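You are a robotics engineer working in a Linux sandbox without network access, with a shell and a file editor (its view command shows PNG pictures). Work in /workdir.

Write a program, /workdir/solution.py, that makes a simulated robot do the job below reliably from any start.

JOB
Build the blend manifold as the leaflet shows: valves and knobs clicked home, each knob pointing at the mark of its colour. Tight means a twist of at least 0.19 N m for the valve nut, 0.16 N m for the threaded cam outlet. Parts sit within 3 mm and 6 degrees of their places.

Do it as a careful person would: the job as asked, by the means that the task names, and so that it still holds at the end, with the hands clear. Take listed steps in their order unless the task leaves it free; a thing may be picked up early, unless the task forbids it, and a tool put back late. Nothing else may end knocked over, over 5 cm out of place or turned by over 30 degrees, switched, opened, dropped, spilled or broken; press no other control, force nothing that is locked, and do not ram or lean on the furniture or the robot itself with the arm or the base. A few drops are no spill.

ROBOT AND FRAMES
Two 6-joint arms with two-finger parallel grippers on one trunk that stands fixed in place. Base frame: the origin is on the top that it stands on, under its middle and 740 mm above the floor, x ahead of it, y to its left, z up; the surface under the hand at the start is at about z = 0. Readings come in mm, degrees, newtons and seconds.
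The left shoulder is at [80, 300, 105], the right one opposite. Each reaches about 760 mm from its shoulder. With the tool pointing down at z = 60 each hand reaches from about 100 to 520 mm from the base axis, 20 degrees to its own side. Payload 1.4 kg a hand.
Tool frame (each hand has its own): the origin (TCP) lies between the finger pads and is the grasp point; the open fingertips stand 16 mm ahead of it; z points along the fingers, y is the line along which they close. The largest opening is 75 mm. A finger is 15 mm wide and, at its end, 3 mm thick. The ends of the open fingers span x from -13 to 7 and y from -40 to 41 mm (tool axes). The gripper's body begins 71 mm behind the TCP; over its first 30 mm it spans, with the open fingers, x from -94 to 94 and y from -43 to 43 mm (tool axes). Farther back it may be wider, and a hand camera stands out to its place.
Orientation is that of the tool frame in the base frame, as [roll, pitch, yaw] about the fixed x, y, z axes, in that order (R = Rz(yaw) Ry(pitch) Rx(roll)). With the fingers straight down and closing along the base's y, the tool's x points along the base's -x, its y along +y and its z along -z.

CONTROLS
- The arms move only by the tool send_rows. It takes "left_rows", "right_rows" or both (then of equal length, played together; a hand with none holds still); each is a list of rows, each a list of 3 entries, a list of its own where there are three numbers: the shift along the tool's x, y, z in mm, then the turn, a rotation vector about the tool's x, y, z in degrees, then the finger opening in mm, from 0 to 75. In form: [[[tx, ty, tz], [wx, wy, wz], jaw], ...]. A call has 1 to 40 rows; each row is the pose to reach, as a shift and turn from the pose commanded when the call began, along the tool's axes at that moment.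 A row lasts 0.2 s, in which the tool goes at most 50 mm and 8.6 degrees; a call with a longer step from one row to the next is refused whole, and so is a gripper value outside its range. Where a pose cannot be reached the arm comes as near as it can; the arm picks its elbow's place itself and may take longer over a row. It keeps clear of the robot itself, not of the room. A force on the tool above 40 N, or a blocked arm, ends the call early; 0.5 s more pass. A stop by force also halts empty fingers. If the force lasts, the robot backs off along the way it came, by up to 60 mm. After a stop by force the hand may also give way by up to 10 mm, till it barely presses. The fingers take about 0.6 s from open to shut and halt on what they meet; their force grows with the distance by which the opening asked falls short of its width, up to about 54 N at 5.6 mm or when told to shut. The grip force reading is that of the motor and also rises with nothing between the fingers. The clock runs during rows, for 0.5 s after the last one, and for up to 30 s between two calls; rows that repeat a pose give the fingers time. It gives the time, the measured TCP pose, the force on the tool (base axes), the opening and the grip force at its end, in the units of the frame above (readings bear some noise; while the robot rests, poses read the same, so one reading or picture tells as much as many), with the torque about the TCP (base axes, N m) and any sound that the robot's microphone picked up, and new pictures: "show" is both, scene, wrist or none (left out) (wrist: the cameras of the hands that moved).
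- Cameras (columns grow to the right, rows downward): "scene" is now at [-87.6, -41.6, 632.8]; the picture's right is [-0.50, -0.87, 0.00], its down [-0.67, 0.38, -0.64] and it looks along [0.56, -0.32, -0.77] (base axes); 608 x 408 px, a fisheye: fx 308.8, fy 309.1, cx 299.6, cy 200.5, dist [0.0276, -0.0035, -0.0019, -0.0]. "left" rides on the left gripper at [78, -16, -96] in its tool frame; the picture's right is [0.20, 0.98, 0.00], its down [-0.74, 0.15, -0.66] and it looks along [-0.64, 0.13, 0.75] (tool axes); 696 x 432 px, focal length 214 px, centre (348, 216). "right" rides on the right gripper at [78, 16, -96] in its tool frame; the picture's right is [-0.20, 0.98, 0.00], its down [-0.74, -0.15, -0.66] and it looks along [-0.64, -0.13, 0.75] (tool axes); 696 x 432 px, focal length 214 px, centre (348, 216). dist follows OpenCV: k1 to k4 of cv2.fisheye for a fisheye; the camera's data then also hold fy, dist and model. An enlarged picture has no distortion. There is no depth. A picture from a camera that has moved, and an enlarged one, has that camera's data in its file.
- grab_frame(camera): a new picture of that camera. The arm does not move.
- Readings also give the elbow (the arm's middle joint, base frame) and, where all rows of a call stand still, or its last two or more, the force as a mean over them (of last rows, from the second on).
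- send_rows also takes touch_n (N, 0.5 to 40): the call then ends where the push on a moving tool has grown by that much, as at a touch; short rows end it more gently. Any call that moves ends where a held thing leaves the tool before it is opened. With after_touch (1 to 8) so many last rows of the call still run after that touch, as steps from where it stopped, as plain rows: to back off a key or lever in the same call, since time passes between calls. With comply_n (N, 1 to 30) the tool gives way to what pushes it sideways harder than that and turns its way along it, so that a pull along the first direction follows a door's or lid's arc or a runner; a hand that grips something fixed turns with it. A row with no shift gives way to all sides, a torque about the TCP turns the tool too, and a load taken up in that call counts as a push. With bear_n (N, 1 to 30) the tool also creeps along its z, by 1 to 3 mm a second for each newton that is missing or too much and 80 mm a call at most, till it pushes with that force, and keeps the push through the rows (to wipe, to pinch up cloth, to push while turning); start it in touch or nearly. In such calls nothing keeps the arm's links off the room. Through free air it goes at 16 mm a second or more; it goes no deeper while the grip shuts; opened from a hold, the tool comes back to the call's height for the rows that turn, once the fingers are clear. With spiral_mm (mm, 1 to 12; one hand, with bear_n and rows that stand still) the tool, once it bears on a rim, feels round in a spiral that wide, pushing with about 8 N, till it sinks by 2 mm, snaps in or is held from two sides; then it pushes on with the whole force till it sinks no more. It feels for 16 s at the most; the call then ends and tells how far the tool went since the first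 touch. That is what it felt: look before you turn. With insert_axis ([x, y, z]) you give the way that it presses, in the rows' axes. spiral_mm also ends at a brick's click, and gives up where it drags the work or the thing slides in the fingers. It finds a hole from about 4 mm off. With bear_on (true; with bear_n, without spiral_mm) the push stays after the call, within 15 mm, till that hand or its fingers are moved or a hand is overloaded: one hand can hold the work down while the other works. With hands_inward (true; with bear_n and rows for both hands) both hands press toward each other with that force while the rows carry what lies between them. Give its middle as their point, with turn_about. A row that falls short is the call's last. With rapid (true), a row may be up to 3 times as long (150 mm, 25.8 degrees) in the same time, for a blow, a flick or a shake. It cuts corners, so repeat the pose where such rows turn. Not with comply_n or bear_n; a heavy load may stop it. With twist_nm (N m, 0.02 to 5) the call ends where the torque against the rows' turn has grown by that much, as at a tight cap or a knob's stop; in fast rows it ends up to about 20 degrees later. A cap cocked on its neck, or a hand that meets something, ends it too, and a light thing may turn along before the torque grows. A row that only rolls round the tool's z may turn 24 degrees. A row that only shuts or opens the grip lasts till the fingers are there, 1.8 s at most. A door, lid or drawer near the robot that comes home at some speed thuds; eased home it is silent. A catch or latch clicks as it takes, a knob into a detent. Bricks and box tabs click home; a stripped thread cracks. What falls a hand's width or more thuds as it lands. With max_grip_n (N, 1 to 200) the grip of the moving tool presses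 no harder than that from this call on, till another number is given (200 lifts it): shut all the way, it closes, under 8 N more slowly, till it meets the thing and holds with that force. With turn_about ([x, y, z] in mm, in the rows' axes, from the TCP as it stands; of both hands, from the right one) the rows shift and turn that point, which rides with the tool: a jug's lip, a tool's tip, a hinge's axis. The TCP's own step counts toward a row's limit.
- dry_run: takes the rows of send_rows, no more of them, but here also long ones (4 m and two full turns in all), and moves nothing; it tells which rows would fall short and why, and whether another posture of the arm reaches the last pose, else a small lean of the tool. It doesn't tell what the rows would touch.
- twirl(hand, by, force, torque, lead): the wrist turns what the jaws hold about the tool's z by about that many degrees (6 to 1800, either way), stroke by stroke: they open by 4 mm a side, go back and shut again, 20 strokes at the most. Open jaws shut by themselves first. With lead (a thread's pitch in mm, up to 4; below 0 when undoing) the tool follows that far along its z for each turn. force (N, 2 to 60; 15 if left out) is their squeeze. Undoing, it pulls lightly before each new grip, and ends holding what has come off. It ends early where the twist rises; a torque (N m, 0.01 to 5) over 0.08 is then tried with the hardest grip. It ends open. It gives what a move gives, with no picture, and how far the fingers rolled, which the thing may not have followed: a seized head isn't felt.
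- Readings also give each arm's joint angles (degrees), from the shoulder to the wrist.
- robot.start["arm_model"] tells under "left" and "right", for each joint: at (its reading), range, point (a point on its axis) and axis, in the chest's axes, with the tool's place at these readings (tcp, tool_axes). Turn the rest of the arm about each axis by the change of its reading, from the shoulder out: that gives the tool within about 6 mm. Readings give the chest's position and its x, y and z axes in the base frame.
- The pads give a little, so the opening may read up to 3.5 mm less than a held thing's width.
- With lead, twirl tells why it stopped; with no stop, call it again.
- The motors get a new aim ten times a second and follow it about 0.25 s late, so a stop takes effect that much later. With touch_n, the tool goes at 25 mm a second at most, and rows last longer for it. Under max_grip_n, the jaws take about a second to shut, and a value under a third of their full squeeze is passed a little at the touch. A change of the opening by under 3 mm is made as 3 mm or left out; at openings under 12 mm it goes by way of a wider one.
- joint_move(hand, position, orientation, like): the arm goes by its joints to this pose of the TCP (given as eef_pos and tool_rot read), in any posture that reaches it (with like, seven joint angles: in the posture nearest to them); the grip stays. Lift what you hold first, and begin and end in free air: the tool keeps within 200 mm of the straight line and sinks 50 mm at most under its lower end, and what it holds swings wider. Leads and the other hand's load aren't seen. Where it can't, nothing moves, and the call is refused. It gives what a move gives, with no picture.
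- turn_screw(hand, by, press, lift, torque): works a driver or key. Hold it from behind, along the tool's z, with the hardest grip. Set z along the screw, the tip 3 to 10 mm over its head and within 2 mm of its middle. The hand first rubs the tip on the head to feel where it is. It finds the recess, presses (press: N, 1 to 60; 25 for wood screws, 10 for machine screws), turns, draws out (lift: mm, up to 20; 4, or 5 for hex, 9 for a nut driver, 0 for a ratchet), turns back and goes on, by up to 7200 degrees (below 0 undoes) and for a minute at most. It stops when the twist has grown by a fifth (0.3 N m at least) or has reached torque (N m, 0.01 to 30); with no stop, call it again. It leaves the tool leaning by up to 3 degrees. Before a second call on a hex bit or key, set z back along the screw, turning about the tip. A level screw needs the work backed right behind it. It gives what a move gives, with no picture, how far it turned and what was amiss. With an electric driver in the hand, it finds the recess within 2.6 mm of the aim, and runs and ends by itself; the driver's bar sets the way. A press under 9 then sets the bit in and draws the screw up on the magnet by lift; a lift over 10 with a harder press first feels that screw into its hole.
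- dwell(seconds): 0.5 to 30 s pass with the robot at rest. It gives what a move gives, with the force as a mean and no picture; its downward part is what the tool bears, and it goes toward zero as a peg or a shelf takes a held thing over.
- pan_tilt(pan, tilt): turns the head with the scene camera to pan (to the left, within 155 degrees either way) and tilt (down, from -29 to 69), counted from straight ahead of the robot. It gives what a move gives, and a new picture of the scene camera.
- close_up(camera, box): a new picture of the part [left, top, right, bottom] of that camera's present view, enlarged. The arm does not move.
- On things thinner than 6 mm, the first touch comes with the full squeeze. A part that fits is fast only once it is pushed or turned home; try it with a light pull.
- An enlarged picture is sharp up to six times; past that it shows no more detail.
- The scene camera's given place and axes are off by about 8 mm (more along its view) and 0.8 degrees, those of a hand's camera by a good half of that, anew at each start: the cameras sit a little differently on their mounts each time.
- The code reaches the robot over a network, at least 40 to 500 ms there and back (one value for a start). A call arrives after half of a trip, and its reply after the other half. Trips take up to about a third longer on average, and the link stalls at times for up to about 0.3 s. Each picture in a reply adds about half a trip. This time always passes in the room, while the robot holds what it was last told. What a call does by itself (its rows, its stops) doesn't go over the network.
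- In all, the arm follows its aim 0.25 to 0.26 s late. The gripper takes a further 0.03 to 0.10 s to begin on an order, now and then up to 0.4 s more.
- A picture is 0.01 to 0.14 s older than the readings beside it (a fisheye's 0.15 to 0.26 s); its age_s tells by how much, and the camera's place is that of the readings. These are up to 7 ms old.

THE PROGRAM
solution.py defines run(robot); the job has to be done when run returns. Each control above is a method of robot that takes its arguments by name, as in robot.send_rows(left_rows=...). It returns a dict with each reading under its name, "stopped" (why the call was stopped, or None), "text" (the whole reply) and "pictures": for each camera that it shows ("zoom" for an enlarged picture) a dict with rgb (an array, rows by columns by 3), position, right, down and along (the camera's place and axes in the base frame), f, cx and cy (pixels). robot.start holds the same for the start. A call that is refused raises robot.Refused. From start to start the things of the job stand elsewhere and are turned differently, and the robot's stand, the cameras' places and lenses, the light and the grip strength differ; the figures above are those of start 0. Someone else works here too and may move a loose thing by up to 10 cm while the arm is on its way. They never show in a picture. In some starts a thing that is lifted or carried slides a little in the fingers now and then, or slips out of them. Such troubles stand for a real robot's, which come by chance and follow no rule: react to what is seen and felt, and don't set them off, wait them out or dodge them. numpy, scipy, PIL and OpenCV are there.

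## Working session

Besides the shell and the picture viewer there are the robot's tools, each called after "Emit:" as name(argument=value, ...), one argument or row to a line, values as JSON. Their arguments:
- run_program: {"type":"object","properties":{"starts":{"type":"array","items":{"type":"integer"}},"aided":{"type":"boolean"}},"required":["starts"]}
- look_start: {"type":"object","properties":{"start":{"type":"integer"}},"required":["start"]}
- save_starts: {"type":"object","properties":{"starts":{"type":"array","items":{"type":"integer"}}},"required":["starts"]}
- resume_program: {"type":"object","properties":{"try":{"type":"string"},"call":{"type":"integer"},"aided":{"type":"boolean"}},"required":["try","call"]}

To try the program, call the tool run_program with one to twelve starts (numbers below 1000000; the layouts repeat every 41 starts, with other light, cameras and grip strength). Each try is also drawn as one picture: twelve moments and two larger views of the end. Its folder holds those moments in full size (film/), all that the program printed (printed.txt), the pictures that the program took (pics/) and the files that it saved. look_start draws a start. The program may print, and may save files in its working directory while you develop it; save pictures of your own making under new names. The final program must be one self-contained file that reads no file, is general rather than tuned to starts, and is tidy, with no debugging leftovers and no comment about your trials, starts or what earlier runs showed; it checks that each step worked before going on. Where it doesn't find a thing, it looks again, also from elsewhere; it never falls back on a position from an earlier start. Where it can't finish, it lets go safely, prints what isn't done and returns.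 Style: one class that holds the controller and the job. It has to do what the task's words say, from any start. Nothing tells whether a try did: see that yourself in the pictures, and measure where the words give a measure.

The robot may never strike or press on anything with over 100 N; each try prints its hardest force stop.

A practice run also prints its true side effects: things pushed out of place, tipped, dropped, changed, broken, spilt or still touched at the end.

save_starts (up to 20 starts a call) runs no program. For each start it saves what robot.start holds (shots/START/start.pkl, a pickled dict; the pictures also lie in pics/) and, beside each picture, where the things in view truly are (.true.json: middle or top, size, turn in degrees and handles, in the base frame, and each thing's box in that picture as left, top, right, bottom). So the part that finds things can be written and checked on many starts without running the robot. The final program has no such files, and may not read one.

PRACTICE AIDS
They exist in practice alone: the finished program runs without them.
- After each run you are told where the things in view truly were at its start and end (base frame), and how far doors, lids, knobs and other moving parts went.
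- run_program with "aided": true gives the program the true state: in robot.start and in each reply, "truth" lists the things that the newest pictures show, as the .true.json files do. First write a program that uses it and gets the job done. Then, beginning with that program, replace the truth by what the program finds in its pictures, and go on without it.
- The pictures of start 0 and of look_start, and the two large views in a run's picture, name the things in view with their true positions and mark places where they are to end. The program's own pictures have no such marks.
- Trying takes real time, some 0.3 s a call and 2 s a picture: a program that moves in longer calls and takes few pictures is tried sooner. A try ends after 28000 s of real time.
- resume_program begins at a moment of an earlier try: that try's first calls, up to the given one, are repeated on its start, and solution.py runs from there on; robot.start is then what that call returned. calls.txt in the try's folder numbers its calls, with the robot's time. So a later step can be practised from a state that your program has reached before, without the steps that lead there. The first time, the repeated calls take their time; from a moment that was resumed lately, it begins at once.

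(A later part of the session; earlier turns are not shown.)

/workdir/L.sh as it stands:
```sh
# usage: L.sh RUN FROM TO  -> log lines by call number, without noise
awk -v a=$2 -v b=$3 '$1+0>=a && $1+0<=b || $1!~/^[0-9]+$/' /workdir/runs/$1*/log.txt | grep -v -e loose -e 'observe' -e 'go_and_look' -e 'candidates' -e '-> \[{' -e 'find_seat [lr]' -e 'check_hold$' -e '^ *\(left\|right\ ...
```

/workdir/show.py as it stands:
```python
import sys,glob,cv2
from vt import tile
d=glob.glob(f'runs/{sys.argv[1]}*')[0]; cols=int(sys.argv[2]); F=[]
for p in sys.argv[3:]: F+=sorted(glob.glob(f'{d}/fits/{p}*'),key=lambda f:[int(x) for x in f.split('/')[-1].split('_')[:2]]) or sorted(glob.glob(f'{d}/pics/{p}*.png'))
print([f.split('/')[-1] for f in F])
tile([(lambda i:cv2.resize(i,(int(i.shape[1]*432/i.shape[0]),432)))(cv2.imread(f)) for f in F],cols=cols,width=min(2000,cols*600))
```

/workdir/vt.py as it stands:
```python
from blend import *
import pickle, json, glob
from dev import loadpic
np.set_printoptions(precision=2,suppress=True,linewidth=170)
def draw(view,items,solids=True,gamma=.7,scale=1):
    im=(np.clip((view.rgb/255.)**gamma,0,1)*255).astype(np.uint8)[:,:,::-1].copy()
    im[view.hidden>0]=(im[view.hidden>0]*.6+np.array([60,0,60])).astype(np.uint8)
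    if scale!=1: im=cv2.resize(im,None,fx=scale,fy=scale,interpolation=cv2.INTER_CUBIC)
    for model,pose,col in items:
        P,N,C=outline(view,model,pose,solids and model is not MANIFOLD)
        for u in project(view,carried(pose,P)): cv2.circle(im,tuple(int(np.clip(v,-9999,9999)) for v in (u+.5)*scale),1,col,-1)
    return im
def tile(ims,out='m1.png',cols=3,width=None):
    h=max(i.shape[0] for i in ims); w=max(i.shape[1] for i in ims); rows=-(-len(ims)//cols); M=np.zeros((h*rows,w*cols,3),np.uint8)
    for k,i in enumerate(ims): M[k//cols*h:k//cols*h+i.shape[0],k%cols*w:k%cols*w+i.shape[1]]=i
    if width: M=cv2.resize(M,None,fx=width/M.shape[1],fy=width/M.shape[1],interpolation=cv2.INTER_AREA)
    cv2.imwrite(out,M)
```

```bash
cd /workdir && ls runs | tail -5 && sh L.sh 032 178 260 170
```

```text
030_start0
031_start0
031_start24
031_start5
032_start0
 178 === STEP 2 ('ball', -37.5) t 376.2 real 0
 178 attempt 2
 178 bring ball -37.50 None
 179 . r 10 [ 294.3 -292.7 203.1] t15 r-2 F [0.6, -0.3, -1.5] Tz -0.02 w 33.7 
 180 . r 27 [-277.8 -589.6 183.7] t20 r-2 F [3.6, 2.3, -2.5] Tz 0.01 w 33.7 
 194 inspect {kind=ball pose=[248.2 -8.5 7.9] t0 h0}
 195 . r 21 [ 209.2 -476.9 200.8] t15 r-2 F [-0.1, -0.3, 0.4] Tz 0.03 w 33.7 
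 196 . r 24 [313.8 2.4 76. ] t1 r-19 F [-2.0, -2.2, -0.7] Tz 0.0 w 33.7 
 198 fit 0198_1_ball match_part s0.93 n 37 [247.3 -4.6 9.2] t0 h10 d [ 0.3 -0.6 1.2] [-0. -0. 9.7]
 198 -> {kind=ball pose=[247.3 -4.6 9.2] t0 h0}
 198 plan {kind=ball pose=[247.3 -4.6 9.2] t0 h0} -37.50
 198 -> {hand=right hold=[ 0. 0. 11.] t180 h0 stage=None cost=0.00}
 198 pick {kind=ball pose=[247.3 -4.6 9.2] t0 h0} right [ 0. 0. 11.] t180 h0
 199 . r 3 [247.1 -2.6 53.8] t0 r-18 F [0.5, -0.3, 0.0] Tz 0.01 w 33.7 
 200 fit 0200_2_ball pick s1.00 n 42 [246.1 -3.1 11.2] t0 h0 d [-0.8 -0.4 2. ] [ 0. -0. 0.]
 200 settle right [246.1 -3.1 38.2] t180 h-105
 201 . r 3 [246.1 -3.1 40.3] t0 r-18 F [0.5, 0.0, 0.8] Tz 0.0 w 33.7 
 202 . r 10 {'touch_n': 7} [245.5 -2.6 23.2] t0 r-17 F [0.8, 0.1, 0.0] Tz 0.02 w 33.7 
 203 . r 3 {'max_grip_n': 20} [246.5 -3.3 22.4] t0 r-17 F [-0.5, -0.5, 0.5] Tz 0.01 w 14.6 
 204 . r 6 [247.7 -1.2 55.1] t0 r-17 F [-0.1, -0.7, -1.3] Tz 0.03 w 14.6 
 205 fit 0205_3_ball check_hold s0.19 n 3 [ 0.4 0. -11.7] t0 h-180 d [0.4 0. 0.3] [ 0. -0. 0.]
 205 insert -37.50
 206 . r 14 [ 304. -240.8 114. ] t0 r9 F [-1.6, 0.7, -0.8] Tz 0.07 w 14.6 
 207 fit 0207_4_ball check_hold s0.62 n 10 [ 0.2 0.3 -12.3] t0 h180 d [ 0.2 0.3 -0.3] [-0. -0. -0.]
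 208 fit 0208_5_man find_seat s0.91 n 274 [ 301.2 -202.3 -1. ] t0 h0 d [-1.8 -0.7 -1. ] [-0.2 0.4 -0.2]
 208 settle right [ 301.7 -239.7 89.5] t180 h-179 0.70
 209 . r 4 [ 301.7 -238.9 90.8] t0 r10 F [-0.1, -1.8, 0.3] Tz 0.01 w 14.6 
 210 . r 2 [ 301.4 -239.8 90. ] t0 r10 F [1.0, 0.1, 0.4] Tz 0.03 w 14.6 
 211 . r 5 {'touch_n': 7} [ 301.5 -239.8 82.5] t0 r10 F [0.4, -0.6, 0.6] Tz 0.0 w 14.6 
 211 let_go right 34
 212 . r 3 [ 301.4 -239.4 82.1] t0 r10 F [-0.7, -0.1, -0.9] Tz 0.02 w 33.7 
 213 . r 4 [ 301.4 -239. 116. ] t0 r9 F [0.8, 0.3, -2.1] Tz -0.01 w 33.7 
 213 examine ball -37.50
 214 . r 10 [ 304.1 -270.3 108.7] t21 r45 F [1.0, 0.0, 1.0] Tz 0.04 w 33.7 
 215 fit 0215_6_man find_seat s0.91 n 178 [ 300.4 -201.5 -0.7] t0 h1 d [-2.7 0.1 -0.7] [0.1 0.4 0.2]
 216 -> {kind=ball pose=[ 303.3 -239.1 34. ] t0 h-180}
 216 ratio 0.46920538
 216 === STEP 3 ('valve', 112.5) t 447.5 real 74
 216 attempt 3
 216 bring valve 112.50 None
 216 inspect {kind=valve pose=[305.1 204.8 13.7] t89 h148}
 217 . r 10 [ 288. -345.2 201.2] t15 r-2 F [0.2, -0.2, -0.4] Tz -0.01 w 33.7 
 218 . r 26 [-278.1 -583.9 183.8] t20 r-2 F [3.6, 3.6, -2.0] Tz 0.05 w 33.7 
 219 . l 20 [209.1 479.7 203.3] t15 r-0 F [-0.2, -1.2, -0.4] Tz 0.0 w 33.7 
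 220 . l 9 [309.5 266.2 73.2] t18 r14 F [-2.2, -0.2, -0.3] Tz 0.0 w 33.7 
 222 fit 0222_7_ball match_part s0.30 n 12 [303.6 197.4 8.1] t0 h-0 d [ 1.9 -1.9 0.1] [-0. 0. -0.1]
 222 fit 0222_8_valve match_part s0.92 n 108 [296.1 207. 12.3] t90 h146 d [ 0.4 -0.5 -1.7] [ 3.6 -0.3 0.5]
 222 fit 0222_9_valve match_part s0.71 n 87 [296.2 207. 12.5] t117 h150 d [0. 0.2 1. ] [0.4 6.8 1.3]
 222 fit 0222_10_valve match_part s0.91 n 106 [296.3 206.7 11.6] t87 h146 d [ 0.3 -0.3 -0.4] [ 4.1 14.7 -0.7]
 222 -> {kind=valve pose=[296.1 207. 12.3] t90 h146}
 222 plan {kind=valve pose=[296.1 207. 12.3] t90 h146} 112.50
 222 -> {hand=left hold=[-4.9 0. 13.8] t120 h-0 stage=None cost=8.35}
 222 pick {kind=valve pose=[296.1 207. 12.3] t90 h146} left [-4.9 0. 13.8] t120 h-0
 223 . l 11 [285.6 212.3 56.4] t30 r-13 F [2.4, 0.0, 1.3] Tz -0.02 w 33.7 
 224 fit 0224_11_valve pick s0.91 n 70 [298.4 205.6 12.2] t89 h147 d [ 0.3 -0.6 -0.1] [-0.3 -0.4 0. ]
 224 settle left [289.1 211.7 37.8] t150 h-34
 225 . l 3 [287.8 211.2 37.7] t30 r-13 F [-1.5, 0.2, 1.4] Tz 0.02 w 33.7 
 226 . l 10 {'touch_n': 7} [288.4 211.7 21.5] t30 r-13 F [-0.9, 0.6, 1.7] Tz 0.02 w 33.7 
 227 . l 3 {'max_grip_n': 200} [288. 212.1 20.9] t29 r-13 F [-0.7, 1.0, 2.7] Tz -0.02 w 16.5 
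 228 . l 6 [289.7 210.9 55.1] t30 r-13 F [-0.1, -0.7, -1.1] Tz 0.0 w 16.5 
 229 fit 0229_12_valve check_hold s0.40 n 8 [ -9.5 -0.3 -11.5] t3 h-180 d [-0. -0.3 -0.4] [-0.2 -3. -0. ]
 229 insert 112.50
 230 . l 20 [307.4 -80.2 124.9] t60 r102 F [-2.0, 1.1, 1.2] Tz 0.01 w 16.5 
 231 fit 0231_13_valve check_hold s0.65 n 13 [ -8.7 -0.2 -11.6] t3 h180 d [ 0.8 -0.2 -0.5] [ 0. -2.5 -0. ]
 232 fit 0232_14_man find_seat s0.64 n 59 [ 298.9 -203. -3.2] t0 h0 d [-4.2 -1.4 -3.2] [ 0.2 0. -0. ]
 232 settle left [301.9 -83.7 100.2] t123 h-119 0.70
 233 . l 4 [300.9 -83.9 102.3] t57 r103 F [1.3, -0.4, 0.2] Tz 0.0 w 16.5 
 234 . l 2 [301.5 -84.4 101. ] t57 r103 F [0.2, 0.6, -0.2] Tz -0.01 w 16.5 
 235 . l 2 [301.5 -84.4 100.3] t57 r103 F [-1.0, -0.1, 0.2] Tz -0.01 w 16.5 
 236 . l 2 [302.1 -84. 100.3] t57 r103 F [-1.0, 0.6, 0.8] Tz -0.01 w 16.5 
 237 . l 8 {'touch_n': 7} [302.4 -83.5 90.4] t58 r103 F [-0.8, -0.6, 2.3] Tz 0.01 w 16.5 
 238 . l 21 {'touch_n': 18} [300.7 -84. 80.9] t63 r103 F [2.6, 7.4, 11.0] Tz -0.02 w 16.5 
 239 . l 2 [300.4 -84. 81.8] t63 r103 F [-0.1, 6.4, 8.4] Tz 0.0 w 16.5 
 240 . l 2 [300.5 -84. 81.5] t63 r103 F [3.0, 6.4, 8.1] Tz -0.02 w 16.5 
 241 . l 2 [300.2 -84.3 82.1] t63 r103 F [0.9, 6.4, 6.2] Tz -0.03 w 16.5 
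 242 . l 29 {'touch_n': 30} [299.3 -82.7 68. ] t68 r102 F [-3.0, 17.2, 30.1] Tz 1.18 w 16.5 ['heard: snap']
 242 let_go left 35.40
 243 . l 2 [299.6 -83. 73.5] t68 r102 F [-2.2, 15.9, 22.7] Tz 0.71 w 16.5 
 244 . l 2 [300. -83.1 74.5] t67 r102 F [1.5, 12.1, 12.0] Tz -0.06 w 16.5 
 245 . l 2 [299.7 -83.5 75.1] t67 r102 F [3.8, 10.9, 10.8] Tz -0.06 w 16.5 
 246 . l 3 [301.3 -85.3 68.7] t64 r102 F [1.9, 6.9, 12.1] Tz 0.29 w 35.2 
 247 . l 6 [301.2 -85.1 98.5] t64 r102 F [0.6, -0.8, -1.3] Tz 0.0 w 35.5 
 247 examine valve 112.50
 247 SETBACK there is no clear way
 247 Setback: there is no clear way.
 247 recover
 248 . l 3 [301.6 -85.5 99.3] t64 r102 F [2.1, -0.8, -0.9] Tz -0.03 w 47.4 
 249 . l 4 [301.4 -85.4 132.5] t64 r102 F [0.6, -0.1, -1.5] Tz 0.01 w 47.4 
 249 attempt 3
 249 examine valve 112.50
 250 . l 13 [297.1 -5.4 118.4] t32 r50 F [2.2, -1.6, 1.6] Tz -0.01 w 47.4 
 251 fit 0251_15_man find_seat s0.85 n 157 [ 300.3 -201.2 -2.1] t0 h0 d [-2.7 0.4 -2.1] [-0.2 0.2 -0.2]
 252 fit 0252_16_other examine s0.93 n 71 [ -0.4 112.9 70.5] t0 h179 d [-0.4 0.4 0.5] [-0.1 0.3 -1.2]
 252 fit 0252_17_other examine s0.48 n 37 [ -0.9 114. 75.6] t0 h-179 d [-0.2 0.1 -5.9] [-0.1 -0. 1.1]
 252 -> {kind=valve pose=[301.8 -88.7 70.5] t0 h179}
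 252 ratio 0.46920538
 252 === STEP 4 ('valve', 37.5) t 526.0 real 161
 252 attempt 4
 252 bring valve 37.50 None
 252 inspect {kind=valve pose=[399.3 140.2 13.2] t86 h-177}
 253 . l 9 [461.2 215. 74.4] t32 r69 F [-2.1, -0.5, -0.1] Tz 0.0 w 47.4 
 255 fit 0255_18_ball match_part s0.40 n 16 [382.9 133.5 7.8] t0 h1 d [ 0.8 -0.1 -0.2] [-0. -0. 1.1]
 255 fit 0255_19_valve match_part s0.45 n 55 [384.4 136.8 14. ] t92 h-0 d [ 0.8 -0.1 -0. ] [ 0.1 2.4 -0.8]
 255 fit 0255_20_valve match_part s0.39 n 48 [383.6 136. 11.8] t103 h-3 d [0.8 1.2 0.3] [ 3. -6.7 0.2]
 255 fit 0255_21_valve match_part s0.74 n 78 [385.6 136.2 12. ] t69 h7 d [-0.1 0.1 -0. ] [-6.9 -3.4 1.3]
 255 -> {kind=valve pose=[385.6 136.2 12. ] t69 h7}
 255 plan {kind=valve pose=[385.6 136.2 12. ] t69 h7} 37.50
 255 -> {hand=left hold=[ 4.9 0. 13.8] t120 h-180 stage=None cost=7.09}
 255 pick {kind=valve pose=[385.6 136.2 12. ] t69 h7} left [ 4.9 0. 13.8] t120 h-180
 256 . l 13 [393.2 135.6 61.5] t9 r28 F [-4.0, 1.5, -0.9] Tz 0.0 w 35.5 
 257 fit 0257_22_valve pick s0.96 n 118 [385. 134.8 13. ] t69 h6 d [-0.9 -0.2 1. ] [ 1.4 0.4 -0.5]
 257 settle left [391.9 135.7 41.9] t171 h-173
 258 . l 3 [391.6 134.8 43. ] t9 r28 F [-0.2, 0.3, 1.1] Tz 0.0 w 35.5 
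 259 . l 10 {'touch_n': 7} [391.5 135.5 26.3] t9 r28 F [0.9, 0.6, 1.3] Tz 0.02 w 35.5 
 260 . l 3 {'max_grip_n': 200} [391.5 135.6 26.1] t9 r28 F [1.7, 0.4, 2.1] Tz -0.01 w 16.3 
 File "/workdir/devrun.py", line 72, in job
 save(b,f'state_{n}_{G.calls}.pkl'); log('=== STEP',n,STEPS[n],'t',b.reading['time_s'],'real',round(time.time()-G.t0)); b.insist(b.attempt,n)
 ~~~~~~~~^^^^^^^^^^^^^
 File "/workdir/blend.py", line 1588, in insist
 raise Setback("a step has failed again and again")
blend.Setback: a step has failed again and again
```

```bash
cd /workdir && sh L.sh 032 261 345 170 | grep -v -e File -e save -e '~~~' -e raise | grep -v 'match_part s0.[0-4]'
```

```text
 261 . l 6 [391.5 136.3 58.1] t9 r28 F [0.5, 0.3, -2.1] Tz 0.0 w 16.3 
 262 fit 0262_23_valve check_hold s0.88 n 86 [ 10.2 -0.5 -12.1] t4 h-180 d [ 0.5 -0.5 -0.8] [-0.2 -3.8 0. ]
 262 insert 37.50
 263 . l 16 [ 292.6 -157.8 124.4] t63 r23 F [0.0, -1.5, 0.3] Tz 0.0 w 16.3 
 264 fit 0264_24_valve check_hold s0.65 n 60 [ 10.6 -0.6 -10.1] t1 h-180 d [-0.5 -0.1 1.3] [ 0.1 -0.9 -0. ]
 265 fit 0265_25_man find_seat s0.86 n 135 [ 302.7 -198.1 -0.1] t0 h1 d [-0.4 3.5 -0.1] [0.4 0.3 0.6]
 265 settle left [ 293.5 -155.4 101.1] t116 h-30 0.70
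 266 . l 4 [ 293.3 -155.6 103.3] t64 r22 F [-0.8, -0.2, 1.2] Tz 0.01 w 16.3 
 267 . l 2 [ 293.5 -155.3 102. ] t64 r22 F [0.6, 0.3, 1.4] Tz 0.0 w 16.3 
 268 . l 8 {'touch_n': 7} [ 293.4 -155.5 91.4] t64 r22 F [-2.1, 1.3, 3.4] Tz 0.02 w 16.3 
 269 . l 21 {'touch_n': 18} [ 295.3 -156.7 85.5] t67 r21 F [-2.4, 1.1, 2.0] Tz 0.03 w 16.3 STOP15: touch
 270 . l 29 {'touch_n': 30} [ 296.5 -157.5 84.3] t71 r20 F [-4.0, 1.7, 3.7] Tz 0.05 w 16.3 STOP19: touch
 270 let_go left 35.40
 271 . l 3 [ 295.9 -157.7 85.2] t71 r20 F [0.2, -0.3, 0.4] Tz 0.01 w 35.4 
 272 . l 5 [ 296.1 -157.6 115.9] t70 r20 F [0.5, 1.5, -1.4] Tz 0.0 w 35.4 
 272 examine valve 37.50
 273 . l 13 [124.3 74.9 204.8] t15 r-0 F [-0.4, 0.0, -0.6] Tz 0.03 w 35.4 
 274 . l 23 [ 69.3 533.6 206.3] t15 r0 F [-0.3, -2.3, -2.9] Tz -0.02 w 35.4 
 275 . l 14 [-275.6 585.2 188.3] t20 r0 F [-2.4, 2.9, 2.5] Tz 0.01 w 35.4 
 276 . r 20 [ 208.9 -476.1 202.1] t15 r-2 F [0.4, 0.5, -1.9] Tz -0.02 w 33.7 
 277 . r 9 [ 299.8 -282.2 136.3] t22 r-4 F [-0.3, 0.5, 0.3] Tz -0.03 w 33.7 
 278 fit 0278_26_man find_seat s0.83 n 245 [ 301.3 -202.2 -1.3] t0 h0 d [-1.7 -0.6 -1.3] [-0.3 0.4 0. ]
 279 fit 0279_27_other examine s0.50 n 41 [ 2.2 38.6 73.3] t0 h180 d [ 0.3 -0.1 3.3] [-0.3 0.1 -0.4]
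 279 fit 0279_28_other examine s0.51 n 42 [ 0.6 35.4 77.5] t0 h179 d [-0.1 -0.2 -4. ] [-0.1 -0.1 -0.9]
 279 fit 0279_29_other examine s0.12 n 10 [ 0.3 35.8 83.7] t0 h-179 d [-0.4 0.1 -3.8] [0. 0.1 0.6]
 279 -> {kind=valve pose=[ 303.3 -166.2 77.5] t0 h180}
 279 ratio 0.46920538
 279 SETBACK the valve does not sit right
 279 Setback: the valve does not sit right.
 279 recover
 280 . r 3 [ 299.4 -282.1 136.8] t22 r-4 F [-0.5, 0.0, -0.4] Tz 0.02 w 45.7 
 281 . r 4 [ 298.1 -290. 160.1] t22 r-5 F [-1.2, 0.5, -0.4] Tz -0.01 w 45.7 
 281 attempt 4
 281 examine valve 37.50
 282 . r 6 [ 303.2 -223.5 188.6] t36 r-19 F [0.8, 0.3, 1.8] Tz -0.02 w 45.7 
 283 fit 0283_30_man find_seat s0.94 n 249 [ 302.1 -201. -0.4] t0 h1 d [-0.9 0.6 -0.4] [-0.2 0.2 0.2]
 284 fit 0284_31_other examine s0.56 n 45 [ 1.7 37.5 73.7] t0 h179 d [ 0.3 -0.3 3.7] [-0.1 0.3 -0.8]
 284 fit 0284_32_other examine s0.59 n 48 [ 0.2 35.5 77.7] t0 h178 d [ 0.4 -0.5 -3.8] [ 0. 0. -1.7]
 284 fit 0284_33_other examine s0.20 n 16 [-2.1 36.2 87.8] t0 h180 d [-0.5 0.5 0.3] [ 0. 0.1 -0.3]
 284 -> {kind=valve pose=[ 303. -166.1 77.7] t0 h179}
 284 ratio 0.46920538
 284 bring valve 37.50 {kind=valve pose=[ 303. -166.1 77.7] t0 h179}
 284 plan {kind=valve pose=[ 303. -166.1 77.7] t0 h179} 37.50
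 284 -> {hand=right hold=[ 0.4 0. 13.3] t170 h-180 stage=None cost=0.55}
 284 pick {kind=valve pose=[ 303. -166.1 77.7] t0 h179} right [ 0.4 0. 13.3] t170 h-180
 285 . r 7 [ 300.9 -165. 127.4] t10 r26 F [-0.4, -0.2, 0.9] Tz 0.03 w 34.2 
 286 fit 0286_34_valve pick s0.66 n 55 [ 303.1 -164.9 77.1] t0 h179 d [-1.7 0.4 -0.6] [-0.1 -0.1 0.1]
 286 settle right [ 301.2 -164.9 106.2] t170 h-1
 287 . r 3 [ 299.7 -163.7 107.6] t10 r26 F [0.2, -0.1, 1.3] Tz 0.03 w 34.2 
 288 . r 2 [ 300.7 -164.9 105.8] t10 r26 F [-0.2, 0.3, 0.0] Tz -0.03 w 34.2 
 289 . r 9 {'touch_n': 7} [ 300.8 -163.7 89.6] t10 r26 F [-0.4, -1.1, 1.2] Tz 0.0 w 34.2 
 290 . r 3 {'max_grip_n': 200} [ 301. -164.1 89.1] t10 r27 F [-2.1, -0.9, 0.6] Tz -0.04 w 16.5 
 291 . r 6 [ 303. -164.9 122.9] t10 r26 F [-0.2, -0.2, -1.4] Tz -0.02 w 16.5 
 292 fit 0292_35_valve check_hold s0.87 n 60 [ 3.1 0.8 -13.3] t3 h-180 d [ 1.3 0.8 -0.7] [-0.1 -3.1 0. ]
 292 insert 37.50
 293 . r 2 [ 298.3 -164.4 129. ] t13 r26 F [2.4, 0.0, 0.8] Tz -0.04 w 16.5 
 294 fit 0294_36_valve check_hold s0.85 n 56 [ 4.2 0.8 -13.5] t0 h-180 d [ 0.4 -0.1 -0.4] [-0. -0.5 -0. ]
 295 fit 0295_37_man find_seat s0.97 n 294 [ 302.7 -200.9 0.1] t0 h1 d [-0.3 0.7 0.1] [0. 0.2 0.1]
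 295 settle right [ 298.4 -164.2 104.6] t167 h0 0.70
 296 . r 4 [ 297.5 -163.5 105.7] t13 r26 F [1.7, 1.4, 0.8] Tz 0.01 w 16.5 
 297 . r 2 [ 298.1 -163.8 104.8] t13 r26 F [0.7, 0.3, 0.8] Tz -0.02 w 16.5 
 298 . r 8 {'touch_n': 7} [ 297.2 -164.6 93. ] t13 r26 F [0.7, 0.0, 4.2] Tz -0.04 w 16.7 
 299 . r 2 [ 297.6 -164.4 93.5] t13 r26 F [0.6, 0.9, 1.1] Tz -0.01 w 16.7 
 300 . r 21 {'touch_n': 18} [ 297.7 -164.4 83.1] t13 r26 F [-2.7, -1.1, 1.5] Tz 0.0 w 16.7 STOP13: touch
 300 let_go right 35.40
 301 . r 3 [ 297.8 -165.5 82.6] t13 r26 F [-0.6, -0.2, 0.1] Tz 0.01 w 35.5 
 302 . r 4 [ 299.2 -165. 116.7] t14 r26 F [-1.9, -0.5, -1.0] Tz -0.01 w 35.5 
 302 examine valve 37.50
 303 . r 7 [ 268.2 -163.2 181. ] t24 r11 F [1.3, 0.7, 1.4] Tz -0.04 w 35.5 
 304 fit 0304_38_man find_seat s0.94 n 257 [ 301.9 -200. -0.1] t0 h1 d [-1.1 1.6 -0.1] [0. 0.4 0.1]
 305 fit 0305_39_other examine s0.98 n 80 [-0.9 37.3 70.6] t1 h-179 d [-0.9 -0.2 0.6] [-0.1 0.6 1. ]
 305 fit 0305_40_other examine s0.51 n 42 [-1.9 37.2 75. ] t0 h179 d [-0.2 -0.2 -6.5] [-0.1 -0. -1.2]
 305 -> {kind=valve pose=[ 301.9 -164.3 70.6] t1 h-179}
 305 ratio 0.46920538
 305 === STEP 5 ('valve', -37.5) t 628.6 real 272
 305 attempt 5
 305 bring valve -37.50 None
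 305 inspect {kind=valve pose=[401.9 183.4 11.1] t80 h-175}
 306 . r 4 [ 256. -172.8 201.2] t15 r-2 F [-1.2, 0.0, -1.1] Tz -0.06 w 35.5 
 307 . r 23 [ -73.2 -489.7 203.5] t15 r-2 F [0.7, 1.9, -1.6] Tz 0.01 w 35.5 
 308 . r 9 [-280.2 -585.1 183.2] t20 r-2 F [5.1, 3.5, -2.4] Tz -0.05 w 35.5 
 309 . l 20 [207.9 476.2 200.4] t15 r0 F [0.4, 0.5, 0.7] Tz 0.0 w 35.4 
 310 . l 12 [423.6 230.8 93.9] t25 r22 F [-3.6, -0.8, -1.0] Tz -0.03 w 35.4 
 312 fit 0312_42_valve match_part s0.85 n 99 [400.1 185.5 12.5] t91 h-174 d [ 0.1 -0.3 -1.5] [-5.5 0.8 -1.4]
 312 fit 0312_43_valve match_part s0.83 n 96 [400.7 185.3 11.2] t110 h-169 d [ 0.1 0.1 -0.3] [3.5 0.1 0.9]
 312 fit 0312_44_valve match_part s0.71 n 80 [400.6 185.4 12.4] t78 h-178 d [0.2 0.1 0.4] [-1.8 5.8 1.3]
 312 -> {kind=valve pose=[400.1 185.5 12.5] t91 h-174}
 312 plan {kind=valve pose=[400.1 185.5 12.5] t91 h-174} -37.50
 312 -> {hand=left hold=[-5.6 0. 13.1] t110 h-0 stage=None cost=inf}
 312 SETBACK there is no way to take the valve to its seat
 312 Setback: there is no way to take the valve to its seat.
 312 recover
 313 . l 3 [425.1 229.7 93.8] t25 r22 F [-2.7, -0.5, -0.3] Tz 0.02 w 47.4 
 314 . l 4 [419.6 240.8 124.1] t25 r20 F [-3.6, -1.5, -1.5] Tz 0.02 w 47.4 
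 314 attempt 5
 314 examine valve -37.50
 315 . l 7 [292.9 316.2 203.8] t15 r0 F [1.6, 0.2, 1.9] Tz 0.01 w 47.4 
 316 . l 27 [-276.5 582.6 185.3] t20 r0 F [3.1, -2.7, -2.6] Tz 0.03 w 47.4 
 317 . r 20 [ 212. -478.3 203. ] t15 r-2 F [0.1, -0.5, -0.9] Tz -0.02 w 35.5 
 318 . r 10 [ 300.1 -308.2 112.5] t6 r-13 F [0.2, 0.1, 1.1] Tz -0.03 w 35.5 
 319 fit 0319_45_man find_seat s0.89 n 236 [ 300.8 -202.5 -1. ] t1 h1 d [-2.2 -0.9 -1. ] [-0.3 0.6 0.1]
 320 ratio 0.46920538
 320 bring valve -37.50 None
 321 . r 4 [ 290.4 -315.4 202. ] t15 r-2 F [-1.5, 0.5, -2.6] Tz 0.03 w 35.5 
 322 . r 27 [-275.9 -585.1 182.3] t20 r-2 F [2.9, 1.8, -1.9] Tz 0.02 w 35.5 
 336 inspect {kind=valve pose=[410.3 181.9 11.5] t92 h-174}
 337 . l 20 [207.9 479.6 200.1] t15 r-0 F [0.9, 0.2, 0.0] Tz -0.02 w 47.4 
 338 . l 12 [412.4 224. 97.8] t12 r48 F [-2.0, 0.3, -0.3] Tz -0.01 w 47.4 
 340 fit 0340_47_valve match_part s0.82 n 94 [401. 184.8 12.8] t88 h-175 d [ 0.7 0.2 -1.2] [-5.3 -2. 1.3]
 340 fit 0340_48_valve match_part s0.97 n 114 [401.5 185.1 10.1] t90 h-175 d [ 0.4 0.2 -1.4] [ -5.3 -19.8 0.3]
 340 fit 0340_49_valve match_part s0.87 n 98 [401.1 184.9 11.9] t84 h-174 d [ 0.1 0. -0.1] [-5.3 12. 2.7]
 340 -> {kind=valve pose=[401.5 185.1 10.1] t90 h-175}
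 340 plan {kind=valve pose=[401.5 185.1 10.1] t90 h-175} -37.50
 340 -> {hand=left hold=[-5.6 0. 13.1] t110 h-0 stage=None cost=inf}
 340 SETBACK there is no way to take the valve to its seat
 340 Setback: there is no way to take the valve to its seat.
 340 recover
 341 . l 3 [412.8 223.2 97.2] t12 r48 F [-1.2, 0.6, 0.3] Tz -0.03 w 59.3 
 342 . l 4 [410.9 226.5 131.3] t12 r48 F [-3.1, -0.2, -1.7] Tz 0.0 w 59.3 
 342 === FAILED Traceback (most recent call last):
blend.Setback: a step has failed again and again
```

```bash
cd /workdir; ls
```

```text
D.npy
L.sh
__pycache__
a.txt
b.txt
blend.py
build.sh
cal.pkl
cal2.pkl
dev.py
devrun.py
m1.png
m2.png
mech.py
mont.py
p1.py
p1_old.py.txt
p2.py
p3.py
p4.py
p5.py
p6.py
parts.pkl
pics
resume.txt
runs
shots
show.py
solution.py
start0
t1.py
t10.py
t11.py
t12.py
t13.py
t14.py
t15.py
t16.py
t17.py
t18.py
t19.py
t2.py
t20.py
t21.py
t22.py
t23.py
t24.py
t25.py
t26.py
t3.py
t4.py
t5.py
t6.py
t7.py
t8.py
t9.py
vt.py
```

```bash
cd /workdir && python show.py 032 3 0340_48 0279_28 0264 0231 0232 0265; ls runs/032_start0 runs/032_start0/film
```

```text
['0340_48_valve.jpg', '0279_28_other.jpg', '0264_24_valve.jpg', '0231_13_valve.jpg', '0232_14_man.jpg', '0265_25_man.jpg']
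runs/032_start0:
calls.txt
film
film.png
fits
log.txt
pics
printed.txt
solution.py
state_2_178.pkl
state_3_216.pkl
state_4_252.pkl
state_5_305.pkl

runs/032_start0/film:
00_0s.png
01_37s.png
02_92s.png
03_140s.png
04_209s.png
05_297s.png
06_397s.png
07_478s.png
08_591s.png
09_681s.png
10_691s.png
11_710s.png
```

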